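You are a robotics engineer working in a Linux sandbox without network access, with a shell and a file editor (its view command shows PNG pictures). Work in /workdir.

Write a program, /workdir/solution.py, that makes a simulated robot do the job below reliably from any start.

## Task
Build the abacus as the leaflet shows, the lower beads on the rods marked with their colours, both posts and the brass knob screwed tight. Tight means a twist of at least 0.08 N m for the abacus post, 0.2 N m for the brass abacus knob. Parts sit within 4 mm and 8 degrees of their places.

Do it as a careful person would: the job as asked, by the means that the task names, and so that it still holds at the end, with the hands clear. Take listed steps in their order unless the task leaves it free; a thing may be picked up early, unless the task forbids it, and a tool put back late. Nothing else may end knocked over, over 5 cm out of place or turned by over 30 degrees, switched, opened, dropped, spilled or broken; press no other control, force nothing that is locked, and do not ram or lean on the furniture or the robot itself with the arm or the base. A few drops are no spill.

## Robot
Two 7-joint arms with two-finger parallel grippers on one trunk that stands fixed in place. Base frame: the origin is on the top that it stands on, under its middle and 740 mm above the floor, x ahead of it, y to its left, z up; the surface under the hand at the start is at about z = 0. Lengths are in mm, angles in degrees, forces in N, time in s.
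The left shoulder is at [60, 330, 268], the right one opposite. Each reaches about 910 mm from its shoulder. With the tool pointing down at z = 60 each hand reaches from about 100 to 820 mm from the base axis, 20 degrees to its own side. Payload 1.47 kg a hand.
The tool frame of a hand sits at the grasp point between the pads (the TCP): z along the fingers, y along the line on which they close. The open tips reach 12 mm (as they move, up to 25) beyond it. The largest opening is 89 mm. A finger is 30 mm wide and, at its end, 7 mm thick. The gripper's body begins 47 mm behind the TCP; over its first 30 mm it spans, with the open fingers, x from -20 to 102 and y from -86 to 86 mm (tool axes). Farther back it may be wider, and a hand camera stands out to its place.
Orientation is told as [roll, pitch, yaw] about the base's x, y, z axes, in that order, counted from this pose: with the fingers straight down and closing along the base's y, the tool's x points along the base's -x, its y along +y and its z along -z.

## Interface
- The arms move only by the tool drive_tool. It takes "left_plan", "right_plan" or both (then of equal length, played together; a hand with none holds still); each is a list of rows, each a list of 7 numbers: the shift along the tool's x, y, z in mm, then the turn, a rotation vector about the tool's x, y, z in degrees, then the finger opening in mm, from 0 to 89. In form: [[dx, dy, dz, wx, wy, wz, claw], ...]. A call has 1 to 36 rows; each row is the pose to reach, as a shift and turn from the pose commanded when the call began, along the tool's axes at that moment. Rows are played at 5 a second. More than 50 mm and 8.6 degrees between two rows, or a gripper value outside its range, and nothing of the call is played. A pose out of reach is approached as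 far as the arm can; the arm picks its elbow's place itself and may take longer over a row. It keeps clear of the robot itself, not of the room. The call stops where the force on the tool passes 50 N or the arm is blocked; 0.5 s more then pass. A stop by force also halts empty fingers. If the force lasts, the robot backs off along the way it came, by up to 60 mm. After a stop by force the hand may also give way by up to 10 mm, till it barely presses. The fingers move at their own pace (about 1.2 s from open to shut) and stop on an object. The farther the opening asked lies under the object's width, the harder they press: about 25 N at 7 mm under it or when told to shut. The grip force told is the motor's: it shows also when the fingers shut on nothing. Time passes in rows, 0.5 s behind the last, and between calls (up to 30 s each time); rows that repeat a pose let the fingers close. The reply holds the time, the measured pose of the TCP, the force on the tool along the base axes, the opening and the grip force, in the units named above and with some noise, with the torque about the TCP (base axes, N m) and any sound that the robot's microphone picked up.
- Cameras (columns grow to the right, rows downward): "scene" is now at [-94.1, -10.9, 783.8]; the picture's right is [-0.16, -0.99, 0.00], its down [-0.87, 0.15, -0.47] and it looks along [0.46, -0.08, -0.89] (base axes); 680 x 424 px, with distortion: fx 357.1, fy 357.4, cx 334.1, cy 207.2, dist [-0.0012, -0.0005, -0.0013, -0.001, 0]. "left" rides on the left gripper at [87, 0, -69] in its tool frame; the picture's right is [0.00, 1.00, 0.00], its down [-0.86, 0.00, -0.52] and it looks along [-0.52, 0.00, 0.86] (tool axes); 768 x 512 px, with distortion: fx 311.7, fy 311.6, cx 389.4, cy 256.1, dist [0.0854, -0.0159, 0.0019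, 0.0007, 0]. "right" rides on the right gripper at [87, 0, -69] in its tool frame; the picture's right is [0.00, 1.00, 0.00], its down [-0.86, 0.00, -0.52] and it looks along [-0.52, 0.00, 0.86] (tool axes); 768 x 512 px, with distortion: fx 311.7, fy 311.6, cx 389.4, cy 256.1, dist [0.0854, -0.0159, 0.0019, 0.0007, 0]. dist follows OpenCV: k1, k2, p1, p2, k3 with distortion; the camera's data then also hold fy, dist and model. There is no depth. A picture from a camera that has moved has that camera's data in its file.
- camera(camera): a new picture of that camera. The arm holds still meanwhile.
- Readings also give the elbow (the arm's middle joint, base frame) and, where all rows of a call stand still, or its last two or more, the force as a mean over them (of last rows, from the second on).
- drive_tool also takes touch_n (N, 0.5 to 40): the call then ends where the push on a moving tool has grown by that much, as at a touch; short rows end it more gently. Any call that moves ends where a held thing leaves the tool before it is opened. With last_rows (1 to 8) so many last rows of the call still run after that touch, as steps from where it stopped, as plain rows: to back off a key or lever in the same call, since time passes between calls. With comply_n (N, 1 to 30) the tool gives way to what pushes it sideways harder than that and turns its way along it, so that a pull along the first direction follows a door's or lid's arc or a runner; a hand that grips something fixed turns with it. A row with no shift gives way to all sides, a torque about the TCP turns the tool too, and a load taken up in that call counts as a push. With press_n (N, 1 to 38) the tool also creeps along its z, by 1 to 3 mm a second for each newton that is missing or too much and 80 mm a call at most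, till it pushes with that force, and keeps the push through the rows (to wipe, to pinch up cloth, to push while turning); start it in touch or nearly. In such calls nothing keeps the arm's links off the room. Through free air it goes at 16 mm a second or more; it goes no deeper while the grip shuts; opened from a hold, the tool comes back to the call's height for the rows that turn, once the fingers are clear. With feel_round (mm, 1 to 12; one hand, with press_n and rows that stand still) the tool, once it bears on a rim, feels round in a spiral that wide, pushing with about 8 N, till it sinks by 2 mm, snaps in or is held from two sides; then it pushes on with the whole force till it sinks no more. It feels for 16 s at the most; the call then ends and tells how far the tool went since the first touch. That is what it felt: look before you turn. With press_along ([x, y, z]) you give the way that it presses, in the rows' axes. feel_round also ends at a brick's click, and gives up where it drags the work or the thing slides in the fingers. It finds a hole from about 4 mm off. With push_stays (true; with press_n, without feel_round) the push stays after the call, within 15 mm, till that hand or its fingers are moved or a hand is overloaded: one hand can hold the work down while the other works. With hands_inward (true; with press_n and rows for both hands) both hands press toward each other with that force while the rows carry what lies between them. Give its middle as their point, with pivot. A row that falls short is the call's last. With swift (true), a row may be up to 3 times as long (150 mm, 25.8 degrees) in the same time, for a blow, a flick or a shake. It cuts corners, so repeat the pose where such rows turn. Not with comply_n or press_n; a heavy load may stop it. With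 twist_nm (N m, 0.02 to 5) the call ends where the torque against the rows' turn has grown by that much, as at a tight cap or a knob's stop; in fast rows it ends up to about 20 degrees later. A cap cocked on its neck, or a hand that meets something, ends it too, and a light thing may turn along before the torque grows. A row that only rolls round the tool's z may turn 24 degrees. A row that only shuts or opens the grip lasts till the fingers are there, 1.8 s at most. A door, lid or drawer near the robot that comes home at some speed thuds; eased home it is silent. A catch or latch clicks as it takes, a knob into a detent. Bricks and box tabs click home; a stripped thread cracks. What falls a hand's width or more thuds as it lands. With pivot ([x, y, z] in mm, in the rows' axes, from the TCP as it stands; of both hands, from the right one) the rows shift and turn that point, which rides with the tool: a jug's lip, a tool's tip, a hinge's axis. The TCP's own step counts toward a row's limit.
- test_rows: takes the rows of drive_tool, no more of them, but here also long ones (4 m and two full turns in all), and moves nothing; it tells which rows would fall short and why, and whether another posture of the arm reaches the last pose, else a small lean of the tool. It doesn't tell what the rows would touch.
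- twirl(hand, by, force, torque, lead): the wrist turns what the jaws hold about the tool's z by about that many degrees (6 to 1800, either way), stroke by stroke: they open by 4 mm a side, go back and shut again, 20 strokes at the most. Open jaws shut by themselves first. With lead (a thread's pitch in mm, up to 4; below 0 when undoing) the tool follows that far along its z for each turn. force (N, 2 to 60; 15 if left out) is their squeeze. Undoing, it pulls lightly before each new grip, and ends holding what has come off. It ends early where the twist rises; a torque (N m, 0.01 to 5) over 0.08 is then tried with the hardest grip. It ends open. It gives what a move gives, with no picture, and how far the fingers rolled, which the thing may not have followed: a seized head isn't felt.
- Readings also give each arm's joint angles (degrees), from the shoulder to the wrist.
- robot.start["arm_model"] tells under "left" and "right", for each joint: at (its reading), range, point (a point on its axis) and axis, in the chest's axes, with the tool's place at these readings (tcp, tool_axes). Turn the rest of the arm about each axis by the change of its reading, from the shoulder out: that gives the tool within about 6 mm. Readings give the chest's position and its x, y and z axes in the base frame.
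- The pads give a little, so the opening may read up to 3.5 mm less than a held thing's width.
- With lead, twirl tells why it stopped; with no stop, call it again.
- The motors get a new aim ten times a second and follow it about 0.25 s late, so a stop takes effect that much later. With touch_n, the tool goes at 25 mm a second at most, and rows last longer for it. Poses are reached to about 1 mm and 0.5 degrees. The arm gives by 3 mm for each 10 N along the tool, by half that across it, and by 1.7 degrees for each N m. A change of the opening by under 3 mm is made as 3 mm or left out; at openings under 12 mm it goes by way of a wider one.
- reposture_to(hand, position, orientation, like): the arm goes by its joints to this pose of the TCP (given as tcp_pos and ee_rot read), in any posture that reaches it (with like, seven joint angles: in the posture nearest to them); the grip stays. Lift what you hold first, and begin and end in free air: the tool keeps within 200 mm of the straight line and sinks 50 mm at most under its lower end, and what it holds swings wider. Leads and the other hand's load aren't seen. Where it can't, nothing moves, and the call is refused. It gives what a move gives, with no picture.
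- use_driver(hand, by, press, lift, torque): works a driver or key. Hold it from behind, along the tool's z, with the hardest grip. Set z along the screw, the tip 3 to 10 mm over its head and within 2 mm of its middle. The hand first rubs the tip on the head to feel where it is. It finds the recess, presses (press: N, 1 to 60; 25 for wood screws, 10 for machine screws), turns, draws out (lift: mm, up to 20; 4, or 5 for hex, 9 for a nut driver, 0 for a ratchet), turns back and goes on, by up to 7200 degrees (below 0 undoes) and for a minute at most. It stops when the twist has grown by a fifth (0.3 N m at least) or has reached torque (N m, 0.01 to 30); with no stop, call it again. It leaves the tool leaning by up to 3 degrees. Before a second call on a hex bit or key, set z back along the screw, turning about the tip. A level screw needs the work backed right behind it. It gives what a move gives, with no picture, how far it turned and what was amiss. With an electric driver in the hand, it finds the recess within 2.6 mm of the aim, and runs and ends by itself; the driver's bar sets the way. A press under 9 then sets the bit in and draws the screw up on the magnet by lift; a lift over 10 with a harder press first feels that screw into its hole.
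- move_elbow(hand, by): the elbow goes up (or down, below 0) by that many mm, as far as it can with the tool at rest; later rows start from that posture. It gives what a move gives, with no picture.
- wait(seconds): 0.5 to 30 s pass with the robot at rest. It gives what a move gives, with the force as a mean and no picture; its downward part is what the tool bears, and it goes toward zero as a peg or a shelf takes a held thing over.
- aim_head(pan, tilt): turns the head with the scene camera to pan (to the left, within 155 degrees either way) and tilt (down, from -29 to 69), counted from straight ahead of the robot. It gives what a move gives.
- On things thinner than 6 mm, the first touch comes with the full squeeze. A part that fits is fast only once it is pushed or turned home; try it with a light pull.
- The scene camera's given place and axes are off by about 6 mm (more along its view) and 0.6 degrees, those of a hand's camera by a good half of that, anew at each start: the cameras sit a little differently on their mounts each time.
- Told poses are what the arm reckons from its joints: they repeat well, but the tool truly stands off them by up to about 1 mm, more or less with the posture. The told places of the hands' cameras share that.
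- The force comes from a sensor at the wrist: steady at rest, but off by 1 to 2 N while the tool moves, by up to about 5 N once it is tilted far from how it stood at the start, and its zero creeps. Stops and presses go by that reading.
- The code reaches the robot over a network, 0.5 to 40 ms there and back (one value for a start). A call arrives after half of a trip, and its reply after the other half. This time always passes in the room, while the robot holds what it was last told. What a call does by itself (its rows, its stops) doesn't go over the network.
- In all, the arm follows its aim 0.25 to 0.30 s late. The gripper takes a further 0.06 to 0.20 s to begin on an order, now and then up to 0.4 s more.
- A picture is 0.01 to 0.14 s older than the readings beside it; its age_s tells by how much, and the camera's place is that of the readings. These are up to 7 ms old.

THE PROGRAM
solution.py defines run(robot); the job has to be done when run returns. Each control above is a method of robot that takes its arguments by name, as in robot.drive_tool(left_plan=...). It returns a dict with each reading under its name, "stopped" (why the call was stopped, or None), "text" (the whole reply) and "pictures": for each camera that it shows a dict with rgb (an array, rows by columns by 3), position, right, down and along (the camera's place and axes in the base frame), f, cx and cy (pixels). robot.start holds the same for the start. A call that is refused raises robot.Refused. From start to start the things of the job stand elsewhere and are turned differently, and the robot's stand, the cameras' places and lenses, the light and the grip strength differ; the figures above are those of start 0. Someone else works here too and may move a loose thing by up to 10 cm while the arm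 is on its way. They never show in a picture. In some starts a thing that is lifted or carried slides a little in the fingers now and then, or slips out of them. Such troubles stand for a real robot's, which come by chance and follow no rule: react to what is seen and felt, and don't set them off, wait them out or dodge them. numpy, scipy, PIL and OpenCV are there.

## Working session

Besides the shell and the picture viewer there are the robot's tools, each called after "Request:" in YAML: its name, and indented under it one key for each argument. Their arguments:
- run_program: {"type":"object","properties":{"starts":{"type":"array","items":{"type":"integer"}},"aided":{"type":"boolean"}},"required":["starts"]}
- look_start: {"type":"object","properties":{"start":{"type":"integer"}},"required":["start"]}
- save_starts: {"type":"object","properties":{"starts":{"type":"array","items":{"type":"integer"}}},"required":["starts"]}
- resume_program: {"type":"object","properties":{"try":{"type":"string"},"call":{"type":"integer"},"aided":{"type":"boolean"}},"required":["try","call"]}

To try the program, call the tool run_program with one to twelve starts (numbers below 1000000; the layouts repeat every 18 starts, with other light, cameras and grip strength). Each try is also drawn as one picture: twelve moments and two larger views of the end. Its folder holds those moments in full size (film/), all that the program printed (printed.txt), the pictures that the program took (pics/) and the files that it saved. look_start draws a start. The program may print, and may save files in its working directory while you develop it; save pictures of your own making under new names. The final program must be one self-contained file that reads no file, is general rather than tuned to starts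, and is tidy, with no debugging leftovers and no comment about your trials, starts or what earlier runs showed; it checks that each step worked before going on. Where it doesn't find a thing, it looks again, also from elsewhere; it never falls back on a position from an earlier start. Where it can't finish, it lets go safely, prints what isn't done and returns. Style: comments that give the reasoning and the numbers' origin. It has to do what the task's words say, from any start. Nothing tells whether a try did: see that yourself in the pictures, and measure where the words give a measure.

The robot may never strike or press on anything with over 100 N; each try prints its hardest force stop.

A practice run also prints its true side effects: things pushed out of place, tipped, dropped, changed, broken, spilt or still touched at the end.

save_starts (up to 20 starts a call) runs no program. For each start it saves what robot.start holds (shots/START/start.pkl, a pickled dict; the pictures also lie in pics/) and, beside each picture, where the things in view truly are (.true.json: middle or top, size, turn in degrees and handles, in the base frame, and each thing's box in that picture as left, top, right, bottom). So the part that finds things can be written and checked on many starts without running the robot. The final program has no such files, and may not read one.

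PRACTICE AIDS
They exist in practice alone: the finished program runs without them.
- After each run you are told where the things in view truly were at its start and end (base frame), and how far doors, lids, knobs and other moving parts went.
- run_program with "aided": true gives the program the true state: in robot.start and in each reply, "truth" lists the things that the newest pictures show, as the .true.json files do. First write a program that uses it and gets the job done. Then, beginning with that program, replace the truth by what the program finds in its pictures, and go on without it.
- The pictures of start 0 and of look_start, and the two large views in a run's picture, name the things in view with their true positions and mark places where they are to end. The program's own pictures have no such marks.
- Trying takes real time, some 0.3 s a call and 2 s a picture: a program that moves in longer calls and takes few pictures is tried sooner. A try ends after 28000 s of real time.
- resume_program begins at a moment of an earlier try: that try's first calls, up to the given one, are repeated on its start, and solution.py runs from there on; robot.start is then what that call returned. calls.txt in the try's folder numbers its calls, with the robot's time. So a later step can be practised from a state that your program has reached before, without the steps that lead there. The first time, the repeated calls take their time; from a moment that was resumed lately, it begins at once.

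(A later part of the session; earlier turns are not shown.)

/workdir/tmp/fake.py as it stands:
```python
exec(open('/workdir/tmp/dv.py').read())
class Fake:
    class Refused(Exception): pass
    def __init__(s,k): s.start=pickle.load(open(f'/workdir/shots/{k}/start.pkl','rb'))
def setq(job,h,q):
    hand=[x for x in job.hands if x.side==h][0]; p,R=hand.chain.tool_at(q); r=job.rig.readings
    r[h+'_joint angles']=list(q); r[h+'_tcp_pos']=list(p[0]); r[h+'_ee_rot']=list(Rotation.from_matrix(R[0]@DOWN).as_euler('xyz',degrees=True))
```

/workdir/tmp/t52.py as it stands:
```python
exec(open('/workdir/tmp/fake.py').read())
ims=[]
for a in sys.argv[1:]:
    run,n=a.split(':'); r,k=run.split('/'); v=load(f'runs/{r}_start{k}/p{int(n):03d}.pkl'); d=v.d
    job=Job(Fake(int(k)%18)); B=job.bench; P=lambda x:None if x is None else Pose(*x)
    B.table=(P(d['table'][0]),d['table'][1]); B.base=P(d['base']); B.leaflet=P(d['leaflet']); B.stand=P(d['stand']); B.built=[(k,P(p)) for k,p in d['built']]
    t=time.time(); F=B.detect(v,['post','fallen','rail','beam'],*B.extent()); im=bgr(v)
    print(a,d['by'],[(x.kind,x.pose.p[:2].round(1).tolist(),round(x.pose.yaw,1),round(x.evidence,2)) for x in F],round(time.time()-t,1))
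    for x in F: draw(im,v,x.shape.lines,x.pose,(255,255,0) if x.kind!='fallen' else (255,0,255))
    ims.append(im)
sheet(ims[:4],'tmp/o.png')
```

View /workdir/tmp/o.png

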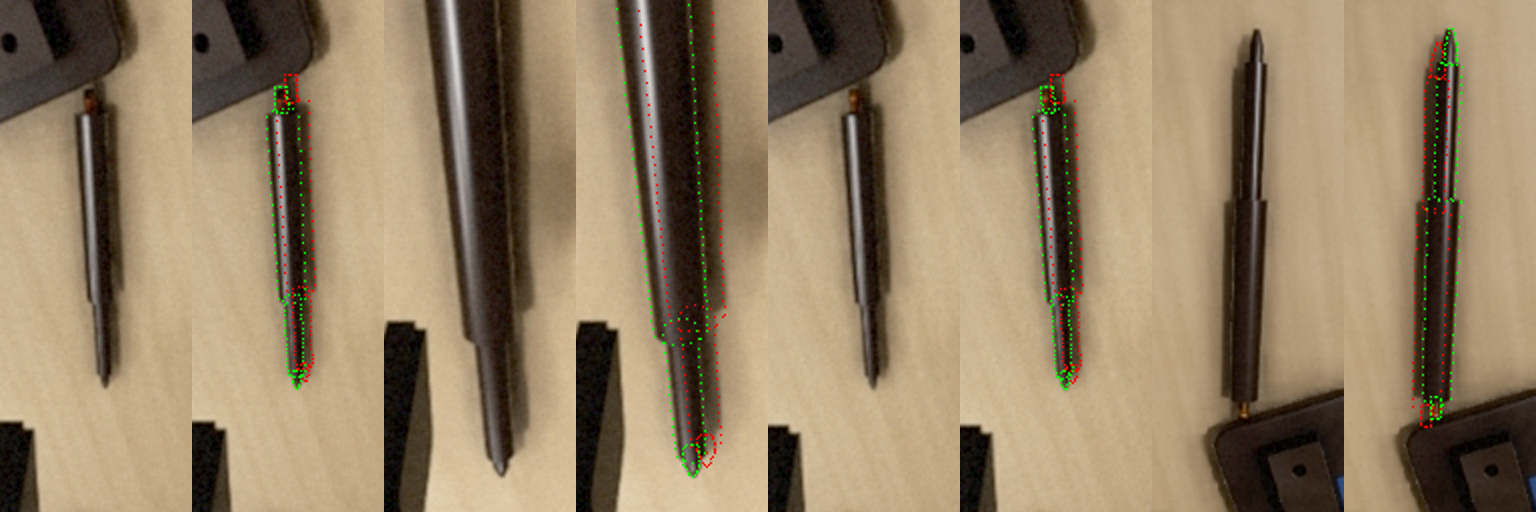

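Request:
run_program:
  starts: [3,0,9,2,13,17]
  aided: true

```text
start 3: the program ran to its end; ended at 511 s after 237 calls; force stops 0; side effects: none; picture: runs/023_start3/film.png
truly, at the start (base frame, mm): toy abacus base middle [398.0, -176.0, 103.0], turned 6.0 degrees; green abacus bead middle [396.0, 116.0, 10.0], turned -138.0 degrees; green abacus bead middle [159.0, -151.0, 10.0], turned 68.0 degrees; green abacus bead middle [117.0, -533.0, 10.0], turned 75.0 degrees; green abacus bead middle [346.0, -42.0, 10.0], turned -144.0 degrees; yellow abacus bead middle [371.0, -323.0, 10.0], turned -36.0 degrees; yellow abacus bead middle [292.0, -304.0, 10.0], turned 25.0 degrees; yellow abacus bead middle [234.0, -240.0, 10.0], turned 155.0 degrees; yellow abacus bead middle [194.0, -5.0, 10.0], turned 64.0 degrees; blue abacus bead middle [484.0, -23.0, 10.0], turned 124.0 degrees; blue abacus bead middle [223.0, -319.0, 10.0], turned 127.0 degrees; blue abacus bead middle [232.0, -169.0, 10.0], turned 60.0 degrees; blue abacus bead middle [353.0, 17.0, 10.0], turned 175.0 degrees; red abacus bead middle [334.0, -423.0, 10.0], turned -160.0 degrees; red abacus bead middle [121.0, 44.0, 10.0], turned -162.0 degrees; red abacus bead middle [320.0, 220.0, 10.0], turned -168.0 degrees
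truly, at the end (base frame, mm): toy abacus base middle [398.0, -176.0, 103.0], turned 6.0 degrees; green abacus bead middle [396.0, 116.0, 10.0], turned -138.0 degrees; green abacus bead middle [159.0, -151.0, 10.0], turned 68.0 degrees; green abacus bead middle [117.0, -533.0, 10.0], turned 75.0 degrees; green abacus bead middle [346.0, -42.0, 10.0], turned -144.0 degrees; yellow abacus bead middle [371.0, -323.0, 10.0], turned -36.0 degrees; yellow abacus bead middle [292.0, -304.0, 10.0], turned 25.0 degrees; yellow abacus bead middle [234.0, -240.0, 10.0], turned 155.0 degrees; yellow abacus bead middle [194.0, -5.0, 10.0], turned 64.0 degrees; blue abacus bead middle [484.0, -23.0, 10.0], turned 124.0 degrees; blue abacus bead middle [223.0, -319.0, 10.0], turned 127.0 degrees; blue abacus bead middle [232.0, -169.0, 10.0], turned 60.0 degrees; blue abacus bead middle [353.0, 17.0, 10.0], turned 175.0 degrees; red abacus bead middle [334.0, -423.0, 10.0], turned -160.0 degrees; red abacus bead middle [121.0, 44.0, 10.0], turned -162.0 degrees; red abacus bead middle [320.0, 220.0, 10.0], turned -168.0 degrees
84 Trying again: DEV DROP
504 Stopped: a post part within reach is not to be found. Not mounted: post, green, green, green, green, yellow, y

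start 0: the program ran to its end; ended at 751 s after 395 calls; force stops 0; side effects: none; picture: runs/023_start0/film.png
truly, at the start (base frame, mm): toy abacus base middle [380.0, -98.0, 103.0], turned -90.0 degrees; green abacus bead middle [197.0, -161.0, 10.0], turned -179.0 degrees; green abacus bead middle [356.0, 79.0, 10.0], turned -21.0 degrees; green abacus bead middle [239.0, -105.0, 10.0], turned -108.0 degrees; green abacus bead middle [295.0, 263.0, 10.0], turned 117.0 degrees; yellow abacus bead middle [76.0, -198.0, 10.0], turned -72.0 degrees; yellow abacus bead middle [294.0, -21.0, 10.0], turned 100.0 degrees; yellow abacus bead middle [524.0, -153.0, 10.0], turned -136.0 degrees; yellow abacus bead middle [76.0, 222.0, 10.0], turned 172.0 degrees; blue abacus bead middle [104.0, 84.0, 10.0], turned -24.0 degrees; blue abacus bead middle [448.0, -451.0, 10.0], turned 137.0 degrees; blue abacus bead middle [213.0, 18.0, 10.0], turned -172.0 degrees; blue abacus bead middle [379.0, 256.0, 10.0], turned -140.0 degrees; red abacus bead middle [196.0, -386.0, 10.0], turned 123.0 degrees; red abacus bead middle [142.0, 184.0, 10.0], turned -100.0 degrees; red abacus bead middle [501.0, 28.0, 10.0], turned 97.0 degrees
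truly, at the end (base frame, mm): toy abacus base middle [380.0, -98.0, 103.0], turned -90.0 degrees; green abacus bead middle [197.0, -161.0, 10.0], turned -179.0 degrees; green abacus bead middle [356.0, 79.0, 10.0], turned -21.0 degrees; green abacus bead middle [239.0, -105.0, 10.0], turned -108.0 degrees; green abacus bead middle [295.0, 263.0, 10.0], turned 117.0 degrees; yellow abacus bead middle [76.0, -198.0, 10.0], turned -72.0 degrees; yellow abacus bead middle [294.0, -21.0, 10.0], turned 100.0 degrees; yellow abacus bead middle [524.0, -153.0, 10.0], turned -136.0 degrees; yellow abacus bead middle [76.0, 222.0, 10.0], turned 172.0 degrees; blue abacus bead middle [104.0, 84.0, 10.0], turned -24.0 degrees; blue abacus bead middle [448.0, -451.0, 10.0], turned 137.0 degrees; blue abacus bead middle [213.0, 18.0, 10.0], turned -172.0 degrees; blue abacus bead middle [379.0, 256.0, 10.0], turned -140.0 degrees; red abacus bead middle [196.0, -386.0, 10.0], turned 123.0 degrees; red abacus bead middle [142.0, 184.0, 10.0], turned -100.0 degrees; red abacus bead middle [501.0, 28.0, 10.0], turned 97.0 degrees
87 Trying again: DEV DROP
433 Trying again: no grip on a post part
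603 Trying again: no grip on a post part
744 Trying again: no grip on a post part
744 Stopped: dev stop. Not mounted: post, green, green, green, green, yellow, yellow, yellow, yellow, blue, blue,

start 9: the program ran to its end; ended at 446 s after 213 calls; force stops 0; side effects: none; picture: runs/023_start9/film.png
truly, at the start (base frame, mm): toy abacus base middle [457.0, 389.0, 103.0], turned 180.0 degrees; green abacus bead middle [544.0, 211.0, 10.0], turned -62.0 degrees; green abacus bead middle [230.0, 217.0, 10.0], turned -163.0 degrees; green abacus bead middle [327.0, 174.0, 10.0], turned 90.0 degrees; green abacus bead middle [308.0, 512.0, 10.0], turned 116.0 degrees; yellow abacus bead middle [393.0, -232.0, 10.0], turned 169.0 degrees; yellow abacus bead middle [96.0, -57.0, 10.0], turned 31.0 degrees; yellow abacus bead middle [289.0, 70.0, 10.0], turned -68.0 degrees; yellow abacus bead middle [215.0, 294.0, 10.0], turned -127.0 degrees; blue abacus bead middle [525.0, 53.0, 10.0], turned -1.0 degrees; blue abacus bead middle [474.0, 248.0, 10.0], turned 86.0 degrees; blue abacus bead middle [396.0, 201.0, 10.0], turned -9.0 degrees; red abacus bead middle [148.0, 48.0, 10.0], turned -23.0 degrees; red abacus bead middle [418.0, 588.0, 10.0], turned 157.0 degrees; white abacus beam middle [522.0, 613.0, 6.0], turned 115.0 degrees; black abacus rail middle [341.0, -103.0, 7.0], turned -14.0 degrees
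truly, at the end (base frame, mm): toy abacus base middle [456.0, 387.0, 103.0], turned 180.0 degrees; green abacus bead middle [544.0, 211.0, 10.0], turned -62.0 degrees; green abacus bead middle [230.0, 217.0, 10.0], turned -163.0 degrees; green abacus bead middle [327.0, 174.0, 10.0], turned 90.0 degrees; green abacus bead middle [308.0, 512.0, 10.0], turned 116.0 degrees; yellow abacus bead middle [393.0, -232.0, 10.0], turned 169.0 degrees; yellow abacus bead middle [96.0, -57.0, 10.0], turned 31.0 degrees; yellow abacus bead middle [289.0, 70.0, 10.0], turned -68.0 degrees; yellow abacus bead middle [215.0, 294.0, 10.0], turned -127.0 degrees; blue abacus bead middle [133.0, 412.0, 10.0], turned 97.0 degrees; blue abacus bead middle [522.0, 51.0, 10.0], turned 2.0 degrees; blue abacus bead middle [474.0, 248.0, 10.0], turned 86.0 degrees; blue abacus bead middle [396.0, 201.0, 10.0], turned -9.0 degrees; red abacus bead middle [148.0, 48.0, 10.0], turned -23.0 degrees; red abacus bead middle [418.0, 588.0, 10.0], turned 157.0 degrees; white abacus beam middle [522.0, 613.0, 6.0], turned 115.0 degrees
103 Trying again: DEV DROP
442 Stopped: dev stop. Not mounted: green, green, green, green, yellow, yellow, yellow, yellow, blue, blue, blue,

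start 2: the program ran to its end; ended at 828 s after 426 calls; force stops 0; side effects: none; picture: runs/023_start2/film.png
truly, at the start (base frame, mm): toy abacus base middle [413.0, -140.0, 103.0], turned 97.0 degrees; green abacus bead middle [-32.0, 118.0, 10.0], turned 83.0 degrees; green abacus bead middle [178.0, 119.0, 10.0], turned -96.0 degrees; green abacus bead middle [302.0, -429.0, 10.0], turned 109.0 degrees; green abacus bead middle [291.0, 65.0, 10.0], turned -143.0 degrees; yellow abacus bead middle [260.0, -172.0, 10.0], turned -118.0 degrees; yellow abacus bead middle [296.0, -53.0, 10.0], turned -43.0 degrees; yellow abacus bead middle [173.0, -17.0, 10.0], turned -44.0 degrees; blue abacus bead middle [331.0, 133.0, 10.0], turned 73.0 degrees; blue abacus bead middle [281.0, -266.0, 10.0], turned -9.0 degrees; blue abacus bead middle [104.0, 230.0, 10.0], turned 96.0 degrees; blue abacus bead middle [278.0, 314.0, 10.0], turned 70.0 degrees; red abacus bead middle [220.0, -439.0, 10.0], turned -114.0 degrees; red abacus bead middle [62.0, -64.0, 10.0], turned 170.0 degrees; red abacus bead middle [402.0, 98.0, 10.0], turned -93.0 degrees; white abacus beam middle [483.0, 197.0, 6.0], turned -167.0 degrees
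truly, at the end (base frame, mm): toy abacus base middle [413.0, -140.0, 103.0], turned 97.0 degrees; green abacus bead middle [-32.0, 118.0, 10.0], turned 83.0 degrees; green abacus bead middle [178.0, 119.0, 10.0], turned -96.0 degrees; green abacus bead middle [302.0, -429.0, 10.0], turned 109.0 degrees; green abacus bead middle [291.0, 65.0, 10.0], turned -143.0 degrees; yellow abacus bead middle [115.0, -428.0, 10.0], turned -144.0 degrees; yellow abacus bead middle [260.0, -172.0, 10.0], turned -118.0 degrees; yellow abacus bead middle [296.0, -53.0, 10.0], turned -43.0 degrees; yellow abacus bead middle [173.0, -17.0, 10.0], turned -44.0 degrees; blue abacus bead middle [331.0, 133.0, 10.0], turned 73.0 degrees; blue abacus bead middle [281.0, -266.0, 10.0], turned -9.0 degrees; blue abacus bead middle [104.0, 230.0, 10.0], turned 96.0 degrees; blue abacus bead middle [278.0, 314.0, 10.0], turned 70.0 degrees; red abacus bead middle [220.0, -439.0, 10.0], turned -114.0 degrees; red abacus bead middle [62.0, -64.0, 10.0], turned 170.0 degrees; red abacus bead middle [402.0, 98.0, 10.0], turned -93.0 degrees
82 Trying again: DEV DROP
388 Trying again: no grip on a post part
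567 Trying again: no grip on a post part
821 Trying again: no grip on a post part
823 Stopped: dev stop. Not mounted: post, green, green, green, green, yellow, yellow, yellow, yellow, blue, blue,

start 13: the program ran to its end; ended at 699 s after 339 calls; force stops 0; side effects: none; picture: runs/023_start13/film.png
truly, at the start (base frame, mm): toy abacus base middle [344.0, -90.0, 103.0], turned -80.0 degrees; green abacus bead middle [120.0, -180.0, 10.0], turned 81.0 degrees; green abacus bead middle [42.0, -125.0, 10.0], turned -60.0 degrees; green abacus bead middle [380.0, -302.0, 10.0], turned 179.0 degrees; green abacus bead middle [85.0, 30.0, 10.0], turned 123.0 degrees; yellow abacus bead middle [55.0, -247.0, 10.0], turned 58.0 degrees; yellow abacus bead middle [222.0, 187.0, 10.0], turned 13.0 degrees; blue abacus bead middle [147.0, 135.0, 10.0], turned -14.0 degrees; blue abacus bead middle [219.0, 311.0, 10.0], turned -133.0 degrees; blue abacus bead middle [242.0, -115.0, 10.0], turned -171.0 degrees; red abacus bead middle [170.0, -104.0, 10.0], turned -137.0 degrees; red abacus bead middle [38.0, 133.0, 10.0], turned 126.0 degrees; red abacus bead middle [150.0, 62.0, 10.0], turned 153.0 degrees; white abacus beam middle [369.0, 137.0, 6.0], turned 98.0 degrees; black abacus rail middle [287.0, -341.0, 7.0], turned -90.0 degrees; abacus post middle [370.0, -360.0, 94.0], turned -90.0 degrees
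truly, at the end (base frame, mm): toy abacus base middle [344.0, -90.0, 103.0], turned -80.0 degrees; green abacus bead middle [120.0, -180.0, 10.0], turned 81.0 degrees; green abacus bead middle [42.0, -125.0, 10.0], turned -60.0 degrees; green abacus bead middle [380.0, -302.0, 10.0], turned 179.0 degrees; green abacus bead middle [85.0, 30.0, 10.0], turned 123.0 degrees; yellow abacus bead middle [201.0, -454.0, 10.0], turned 30.0 degrees; yellow abacus bead middle [55.0, -247.0, 10.0], turned 58.0 degrees; yellow abacus bead middle [222.0, 187.0, 10.0], turned 13.0 degrees; blue abacus bead middle [147.0, 135.0, 10.0], turned -14.0 degrees; blue abacus bead middle [85.0, -466.0, 10.0], turned -17.0 degrees; blue abacus bead middle [219.0, 311.0, 10.0], turned -133.0 degrees; blue abacus bead middle [242.0, -115.0, 10.0], turned -171.0 degrees; red abacus bead middle [170.0, -104.0, 10.0], turned -137.0 degrees; red abacus bead middle [38.0, 133.0, 10.0], turned 126.0 degrees; red abacus bead middle [150.0, 62.0, 10.0], turned 153.0 degrees; white abacus beam middle [369.0, 137.0, 6.0], turned 98.0 degrees
86 Trying again: DEV DROP
265 Trying again: no grip on a post part
464 Trying again: no grip on a post part
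690 Trying again: no grip on a post part
690 Stopped: dev stop. Not mounted: post, post, green, green, green, green, yellow, yellow, yellow, yellow, blue,

start 17: the program ran to its end; ended at 655 s after 335 calls; force stops 0; side effects: none; picture: runs/023_start17/film.png
truly, at the start (base frame, mm): toy abacus base middle [423.0, 152.0, 103.0], turned -83.0 degrees; green abacus bead middle [265.0, 400.0, 10.0], turned 65.0 degrees; green abacus bead middle [180.0, 42.0, 10.0], turned 126.0 degrees; green abacus bead middle [537.0, -48.0, 10.0], turned -9.0 degrees; green abacus bead middle [311.0, 252.0, 10.0], turned -90.0 degrees; yellow abacus bead middle [315.0, -42.0, 10.0], turned -156.0 degrees; yellow abacus bead middle [110.0, -99.0, 10.0], turned -40.0 degrees; yellow abacus bead middle [303.0, 109.0, 10.0], turned -54.0 degrees; yellow abacus bead middle [345.0, 317.0, 10.0], turned 16.0 degrees; blue abacus bead middle [226.0, 118.0, 10.0], turned 162.0 degrees; blue abacus bead middle [543.0, 125.0, 10.0], turned 88.0 degrees; blue abacus bead middle [147.0, 238.0, 10.0], turned -112.0 degrees; red abacus bead middle [87.0, 14.0, 10.0], turned -14.0 degrees; red abacus bead middle [428.0, 573.0, 10.0], turned -157.0 degrees; white abacus beam middle [461.0, 404.0, 6.0], turned 44.0 degrees; black abacus rail middle [299.0, -306.0, 7.0], turned 38.0 degrees
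truly, at the end (base frame, mm): toy abacus base middle [423.0, 153.0, 103.0], turned -83.0 degrees; green abacus bead middle [265.0, 400.0, 10.0], turned 65.0 degrees; green abacus bead middle [180.0, 42.0, 10.0], turned 126.0 degrees; green abacus bead middle [537.0, -48.0, 10.0], turned -9.0 degrees; green abacus bead middle [311.0, 252.0, 10.0], turned -90.0 degrees; yellow abacus bead middle [315.0, -42.0, 10.0], turned -156.0 degrees; yellow abacus bead middle [110.0, -99.0, 10.0], turned -40.0 degrees; yellow abacus bead middle [303.0, 109.0, 10.0], turned -54.0 degrees; yellow abacus bead middle [345.0, 317.0, 10.0], turned 16.0 degrees; blue abacus bead middle [226.0, 118.0, 10.0], turned 162.0 degrees; blue abacus bead middle [543.0, 125.0, 10.0], turned 88.0 degrees; blue abacus bead middle [147.0, 238.0, 10.0], turned -112.0 degrees; red abacus bead middle [87.0, 14.0, 10.0], turned -14.0 degrees; red abacus bead middle [428.0, 573.0, 10.0], turned -157.0 degrees; white abacus beam middle [461.0, 404.0, 6.0], turned 44.0 degrees; black abacus rail middle [299.0, -306.0, 7.0], turned 38.0 degrees
93 Trying again: DEV DROP
375 Trying again: no grip on a post part
519 Trying again: no grip on a post part
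644 Trying again: no grip on a post part
649 Stopped: dev stop. Not mounted: post, green, green, green, green, yellow, yellow, yellow, yellow, blue, blue,
```

```bash
cd /workdir; for s in 13 2; do echo "== $s"; grep -vE "drive_|repost|fit_base|aim_he|observe" runs/023_start$s/log.txt | sed -n '/DEV DROP/,$p' | sed -n '/best_grip: fallen/,$p' | cut -c1-150 | uniq | head -40; done
```

```text
== 13
   96.2 best_grip: fallen [ 252.8 -256.     0. ][   0.     0.  -108.8] ev 0.4 left cost 19 len 240.0 [ 268.9 -208.7   26.5][ 0.   0.  71.2] (0.5s)
  108.3   PIC 16 left pick
  108.3 best_grip: None (0.0s)
  118.7   PIC 17 scene head_views
  118.7 best_grip: None (0.3s)
  122.3   PIC 18 scene head_views
  122.3 best_grip: fallen [ 447.1 -420.8    0. ][  0.    0.  -37.9] ev 0.7 right cost 8 len 240.0 [ 447.1 -420.8   26.5][  0.    0.  142.1] (1.1s)
  133.8   PIC 19 right pick
  133.8 best_grip: None (0.8s)
  143.6   PIC 20 scene head_views
  143.6 best_grip: None (0.8s)
  147.8   PIC 21 scene head_views
  147.8 best_grip: fallen [ 449.6 -422.8    0. ][  0.   0. -38.] ev 0.7 right cost 12 len 240.0 [ 449.6 -422.8   26.5][  0.   0. -38.] (1.1s)
  160.4   PIC 22 right pick
  160.4 best_grip: None (0.8s)
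  171.5   PIC 23 scene head_views
  171.5 best_grip: None (0.8s)
  175.8   PIC 24 scene head_views
  175.8 best_grip: fallen [ 448.  -421.5    0. ][  0.    0.  -37.9] ev 0.7 right cost 19 len 240.0 [ 487.4 -452.2   26.5][  0.    0.  142.1] (1.1s)
  186.9   PIC 25 right pick
  186.9 best_grip: None (0.8s)
  196.2   PIC 26 scene head_views
  196.2 best_grip: None (0.7s)
  200.3   PIC 27 scene head_views
  200.3 best_grip: fallen [ 449.  -422.4    0. ][  0.    0.  -37.9] ev 0.7 right cost 8 len 240.0 [ 449.  -422.4   26.5][  0.    0.  142.1] (1.1s)
  211.4   PIC 28 right pick
  211.4 best_grip: None (0.8s)
  220.9   PIC 29 scene head_views
  220.9 best_grip: None (0.8s)
  225.1   PIC 30 scene head_views
  225.1 best_grip: fallen [ 449.1 -422.5    0. ][  0.    0.  -37.9] ev 0.7 right cost 12 len 240.0 [ 449.1 -422.5   26.5][  0.    0.  -37.9] (1.1s)
  237.6   PIC 31 right pick
  237.6 best_grip: None (0.7s)
  248.4   PIC 32 scene head_views
  248.4 best_grip: None (0.8s)
  252.6   PIC 33 scene head_views
  252.6 best_grip: fallen [ 446.9 -420.7    0. ][  0.    0.  -37.9] ev 0.7 right cost 19 len 240.0 [ 486.3 -451.4   26.5][  0.    0.  142.1] (1.5s)
  264.7   PIC 34 right pick
  264.7 PRINT Trying again: no grip on a post part
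  267.3   PIC 35 right recover
== 2
  230.0 best_grip: fallen [ 432.5 -263.1    0. ][   0.     0.  -103.9] ev 0.5 right cost 31 len 240.0 [ 427.3 -283.9   29.5][  0.  -15.   76.1] (0.5s)
  240.0   PIC 22 right pick
  240.0 best_grip: None (0.2s)
  248.8   PIC 23 scene head_views
  248.8 best_grip: None (0.5s)
  253.2   PIC 24 scene head_views
  253.2 best_grip: fallen [ 430.4 -277.4    0. ][ 0.   0.  81.8] ev 0.5 right cost 38 len 240.0 [ 426.4 -305.3   30.7][  0.   35.  -98.2] (0.8s)
  265.2   PIC 25 right pick
  265.2 best_grip: None (0.6s)
  275.3   PIC 26 scene head_views
  275.3 best_grip: None (0.5s)
  279.3   PIC 27 scene head_views
  279.3 best_grip: fallen [ 431.  -273.3    0. ][ 0.   0.  81.1] ev 0.5 right cost 51 len 240.0 [ 427.6 -294.5   29.5][  0.  -15.   81.1] (0.9s)
  290.1   PIC 28 right pick
  290.1 best_grip: None (0.6s)
  299.0   PIC 29 scene head_views
  299.0 best_grip: None (0.5s)
  303.0   PIC 30 scene head_views
  303.0 best_grip: fallen [ 432.7 -262.2    0. ][ 0.   0.  80.6] ev 0.5 right cost 60 len 240.0 [ 429.2 -283.3   29.5][  0.  -15.   80.6] (0.9s)
  313.7   PIC 31 right pick
  313.7 best_grip: None (0.5s)
  322.3   PIC 32 scene head_views
  322.3 best_grip: None (0.6s)
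  326.9   PIC 33 scene head_views
  326.9 best_grip: fallen [ 432.9 -262.5    0. ][ 0.   0.  80.9] ev 0.5 right cost 44 len 240.0 [ 427.7 -295.5   29.2][  0.   50.  -99.1] (0.9s)
  338.9   PIC 34 right pick
  338.9 best_grip: None (0.6s)
  349.2   PIC 35 scene head_views
  349.2 best_grip: None (0.5s)
  353.7   PIC 36 scene head_views
  353.7 best_grip: fallen [ 432.8 -262.9    0. ][ 0.   0.  80.5] ev 0.5 right cost 63 len 240.0 [ 428.6 -287.6   30.6][ -0.  -26.   80.5] (0.9s)
  364.1   PIC 37 right pick
  364.1 best_grip: None (0.6s)
  372.6   PIC 38 scene head_views
  372.6 best_grip: None (0.6s)
  377.2   PIC 39 scene head_views
  377.2 best_grip: fallen [ 425. -311.    0.][  0.    0.  -98.3] ev 0.5 right cost 23 len 240.0 [ 425.  -311.    26.5][ 0.   0.  81.7] (0.9s)
  388.4   PIC 40 right pick
  388.4 PRINT Trying again: no grip on a post part
  390.5   PIC 41 right recover
```

```bash
cd /workdir; for s in 0 17 3; do echo "== $s"; grep -E "best_grip: [fp]|PIC.*pick" runs/023_start$s/log.txt | awk '$1>200' | cut -c1-130 | uniq | head -7; done; python tmp/t52.py 023/13:18 023/13:19 023/2:22 023/2:25
```

```text
== 0
  233.8 best_grip: fallen [ 522.4 -182.     0. ][0.  0.  4.4] ev 1.1 left cost 16 len 240.0 [ 472.6 -185.8   26.5][   0.     0.  -
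  245.3   PIC 20 left pick
  245.3 best_grip: fallen [ 527.5 -190.3    0. ][   0.    0. -178.] ev 1.5 right cost 20 len 240.0 [ 477.5 -192.1   26.5][   0.   
  260.3   PIC 21 right pick
  260.3 best_grip: fallen [ 513.  -190.8    0. ][ 0.   0.  -1.5] ev 2.1 right cost 15 len 240.0 [ 463.1 -189.5   26.5][  0.    0. 
  269.0   PIC 22 right pick
  269.0 best_grip: fallen [ 511.9 -190.2    0. ][ 0.   0.  -1.4] ev 2.6 right cost 12 len 240.0 [ 461.9 -189.    26.5][  0.    0. 
== 17
  231.8 best_grip: post [-34.5 182.8   9. ][0. 0. 0.] ev 0.2 left cost 11 len 240.0 [-34.5 182.8 168. ][   0.    0. -165.] (0.1s)
  237.2   PIC 20 left pick
  237.2 best_grip: fallen [485.7  59.4   0. ][ 0.  0. 10.] ev 0.4 right cost 67 len 240.0 [510.4  63.8  26.5][   0.    0. -170.] (
  252.4   PIC 21 right pick
  252.4 best_grip: fallen [528.   67.3   0. ][   0.     0.  -176.2] ev 0.5 left cost 16 len 240.0 [528.   67.3  26.5][0.  0.  3.8]
  263.6   PIC 22 left pick
  263.6 best_grip: fallen [568.1  66.2   0. ][0.  0.  3.4] ev 0.4 right cost 21 len 240.0 [545.1  64.8  30.2][   0.    20.  -176.6
== 3
  231.4 best_grip: post [155.6 111.    9. ][0. 0. 0.] ev 0.3 right cost 3 len 240.0 [155.6 111.  168. ][ 0.  0. 15.] (0.1s)
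  236.6   PIC 20 right pick
  334.6 best_grip: fallen [519.5 182.2   0. ][  0.    0.  -99.1] ev 0.5 left cost 44 len 240.0 [530.3 249.9  29.5][  0.  -15.   80
  347.8   PIC 34 left pick
023/13:18 head_views [('fallen', [447.0, -420.6], np.float64(-37.9), np.float64(0.66)), ('rail', [294.6, -346.9], np.float64(89.6), np.float64(0.58)), ('fallen', [259.7, -263.4], np.float64(-108.7), np.float64(0.54)), ('fallen', [241.1, -271.7], np.float64(71.3), np.float64(0.41)), ('beam', [451.0, -179.6], np.float64(90.6), np.float64(0.39)), ('beam', [448.6, -49.6], np.float64(92.1), np.float64(0.35))] 2.1
023/13:19 pick [('beam', [368.6, 140.0], np.float64(98.5), np.float64(0.55)), ('rail', [288.1, -340.3], np.float64(89.5), np.float64(0.41))] 1.7
023/2:22 pick [] 0.4
023/2:25 pick [] 0.7
```

View /workdir/tmp/o.png

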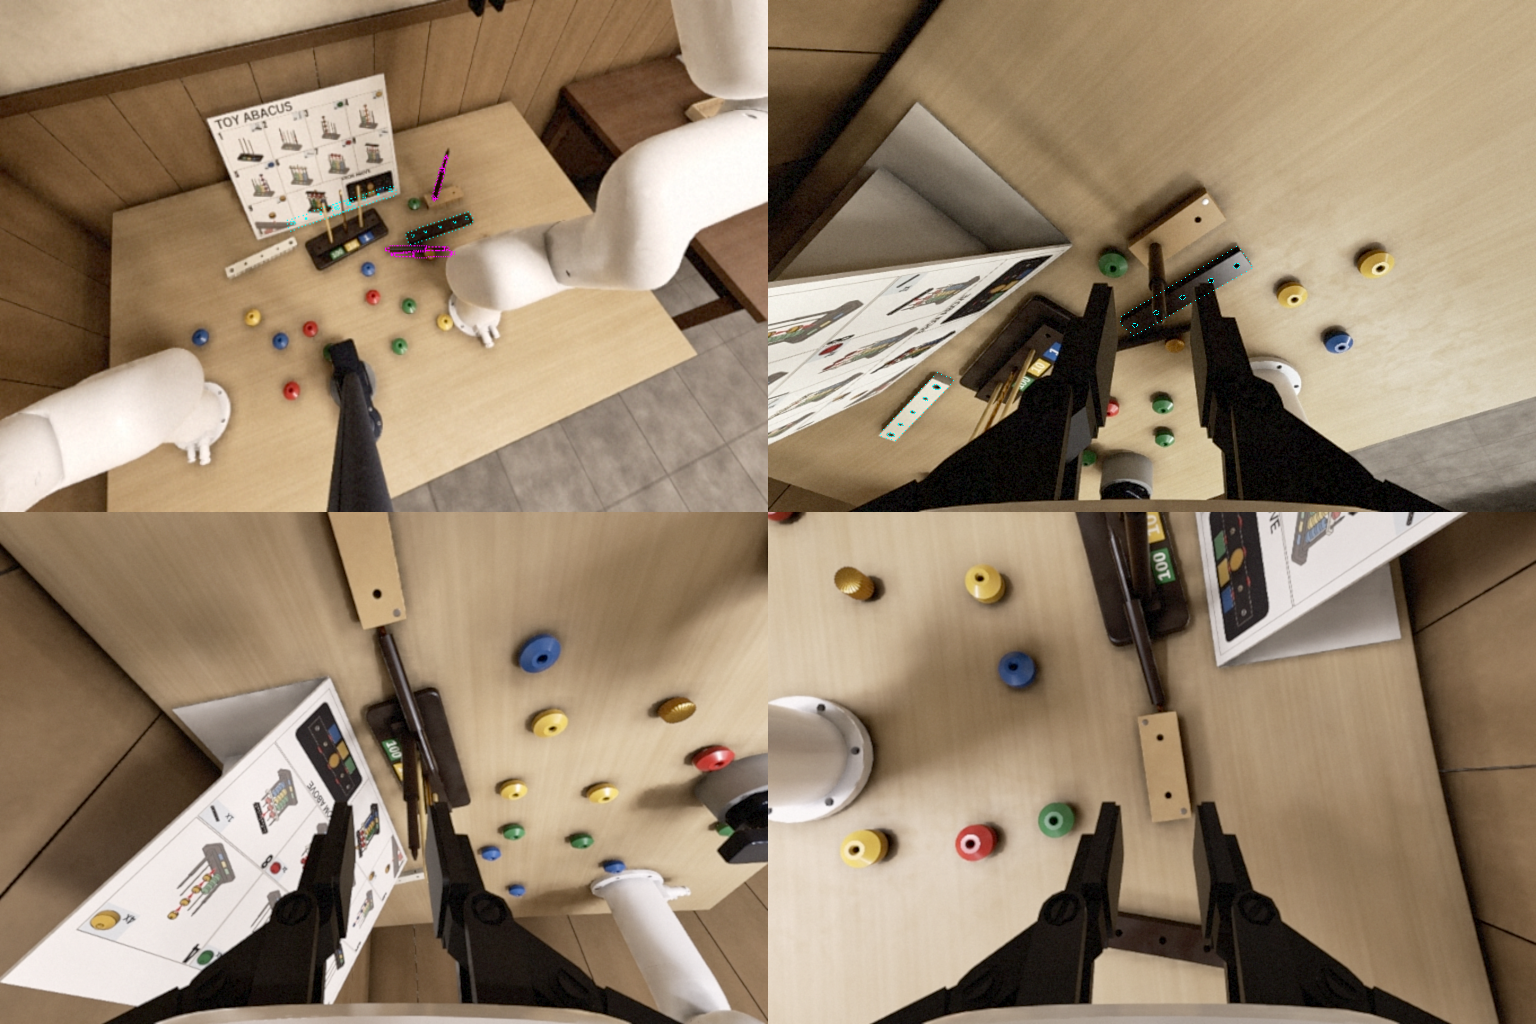

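```bash
cd /workdir; grep -vE "fit_base|aim_he|observe" runs/023_start0/log.txt | awk '$1>268 && $1<330' | cut -c1-190 | head -40; python tmp/t52.py 023/0:21 023/0:22 023/17:21 023/17:22 | cut -c1-300
```

```text
  269.0   PIC 22 right pick
  269.0 best_grip: fallen [ 511.9 -190.2    0. ][ 0.   0.  -1.4] ev 2.6 right cost 12 len 240.0 [ 461.9 -189.    26.5][  0.    0.  178.6] (0.7s)
  269.0   test_rows every row is in reach
  275.8   drive_* r [461.7, -188.3, 26.5] [0.1, 0.1, 178.8] g29.5 F[0.2, 0.0, 0.2] q[18, 14, 2, 138, -1, 28, 21]    
  277.1   drive_  r [461.6, -188.3, 26.5] [0.1, 0.1, 178.8] g15.1 F[0.1, 0.1, 0.5] q[18, 14, 2, 138, -1, 28, 21]    
  279.1   drive_  r [461.9, -189.7, 266.3] [0.1, 0.1, 178.7] g15.1 F[0.1, -0.2, -0.2] q[17, -10, 2, 121, 0, 69, 20]    
  281.6   drive_  r [595.8, -317.1, 266.3] [-0.1, 0.0, 120.1] g15.1 F[0.0, 0.1, -0.2] q[7, 12, -6, 96, 2, 72, 60]    
  282.6   PIC 23 right put_down
  285.4   drive_  r [594.3, -316.6, 56.9] [-0.2, 0.0, 120.2] g15.1 F[0.1, -0.2, -0.3] q[7, 26, -6, 113, 4, 41, 59]    
  288.0   drive_* r [595.0, -316.4, 27.3] [-0.2, 0.0, 120.1] g15.1 F[0.3, 0.1, -0.1] q[6, 29, -5, 113, 4, 38, 58]    
  289.0   drive_  r [595.0, -316.4, 27.3] [-0.2, 0.0, 119.7] g25.2 F[0.2, 0.0, 0.1] q[7, 29, -5, 113, 4, 38, 59]    
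  291.0   drive_  r [594.6, -317.2, 266.1] [-0.2, 0.0, 119.6] g25.2 F[0.0, -0.1, -0.6] q[8, 11, -7, 97, 2, 72, 61]    
  291.0 best_grip: fallen [ 620.3 -359.8    0. ][  0.    0.  -59.9] ev 2.0 right cost 3 len 240.0 [ 620.3 -359.8   26.5][  0.    0.  120.1] (0.5s)
  292.5   drive_  r [595.1, -317.2, 266.4] [-0.2, 0.0, 120.1] g30.0 F[0.3, -0.1, 0.0] q[8, 11, -7, 97, 2, 72, 60]    
  293.5   drive_  r [621.3, -359.9, 266.8] [-0.1, -0.2, 120.2] g30.0 F[-0.1, 0.0, 0.1] q[4, 17, -8, 89, 3, 74, 55]    
  294.5   PIC 24 right pick
  294.5 best_grip: fallen [ 624.5 -360.3    0. ][  0.   0. -60.] ev 2.5 right cost 3 len 240.0 [ 624.5 -360.3   26.5][  0.   0. 120.] (0.5s)
  298.7   drive_  r [621.1, -360.1, 266.6] [0.0, -0.2, 120.1] g30.0 F[0.2, 0.0, 0.0] q[4, 17, -8, 89, 3, 74, 55]    
  300.5   drive_  r [624.2, -360.9, 85.8] [0.0, -0.2, 120.1] g30.0 F[0.2, -0.1, 0.0] q[4, 28, -8, 104, 5, 48, 54]    
  301.5   PIC 25 right pick
  301.5 best_grip: None (0.2s)
  306.5   repost  l [316.5, 329.7, 547.5] [0.0, -0.1, -179.8] g30.0 F[-0.5, 0.0, -0.2] q[1, -25, 0, 85, 0, 120, 0]    
  308.3   drive_  r [624.2, -360.2, 265.8] [0.0, -0.2, 120.0] g30.0 F[0.4, -0.1, -0.6] q[4, 18, -9, 88, 3, 74, 55]    
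  310.2   repost  r [318.0, -330.2, 548.3] [0.2, 0.1, -180.0] g30.0 F[0.3, 0.1, -0.3] q[0, -25, 0, 85, 0, 120, 0]    
  312.7   PIC 26 scene head_views
  312.7 best_grip: None (0.1s)
  316.2   PIC 27 scene head_views
  316.2 best_grip: fallen [ 624.9 -356.7    0. ][  0.    0.  -60.2] ev 0.6 right cost 10 len 240.0 [ 624.9 -356.7   26.5][  0.    0.  -60.2] (0.6s)
  316.2 best_grip: fallen [ 624.9 -356.7    0. ][  0.    0.  -60.2] ev 0.6 right cost 10 len 240.0 [ 624.9 -356.7   26.5][  0.    0.  -60.2] (0.6s)
  322.4   repost  l [328.3, 329.9, 1081.5] [-179.8, 65.0, 0.1] g30.0 F[1.1, -1.6, 1.3] q[-3, -10, 1, 35, 2, 40, -1]    
  323.1   drive_  r [317.7, -330.1, 547.8] [0.0, -0.1, -179.9] g30.0 F[0.4, 0.1, -0.1] q[0, -25, 0, 85, 0, 120, 0]    
  326.5   repost  r [626.0, -357.0, 266.9] [-0.3, 0.0, -60.4] g30.0 F[0.1, 0.0, 0.1] q[-4, 18, 1, 87, 0, 75, -122]    
  327.5   PIC 28 right pick
  327.5 best_grip: fallen [ 625.3 -359.5    0. ][  0.    0.  -60.6] ev 1.2 right cost 3 len 240.0 [ 625.3 -359.5   26.5][  0.    0.  -60.6] (0.6s)
023/0:21 pick [('rail', [397.1, -314.4], np.float64(34.4), np.float64(0.91)), ('fallen', [516.2, -190.9], np.float64(-1.4), np.float64(0.57))] 2.3
023/0:22 pick [('rail', [396.9, -314.6], np.float64(34.4), np.float64(0.96)), ('fallen', [511.9, -190.2], np.float64(-1.4), np.float64(0.47))] 2.2
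023/17:21 pick [('fallen', [545.0, 62.7], np.float64(0.9), np.float64(0.51)), ('fallen', [275.1, -294.6], np.float64(37.9), np.float64(0.48))] 2.8
023/17:22 pick [('fallen', [569.7, 66.8], np.float64(2.4), np.float64(0.43)), ('fallen', [475.4, 56.0], np.float64(6.2), np.float64(0.4))] 1.6
```

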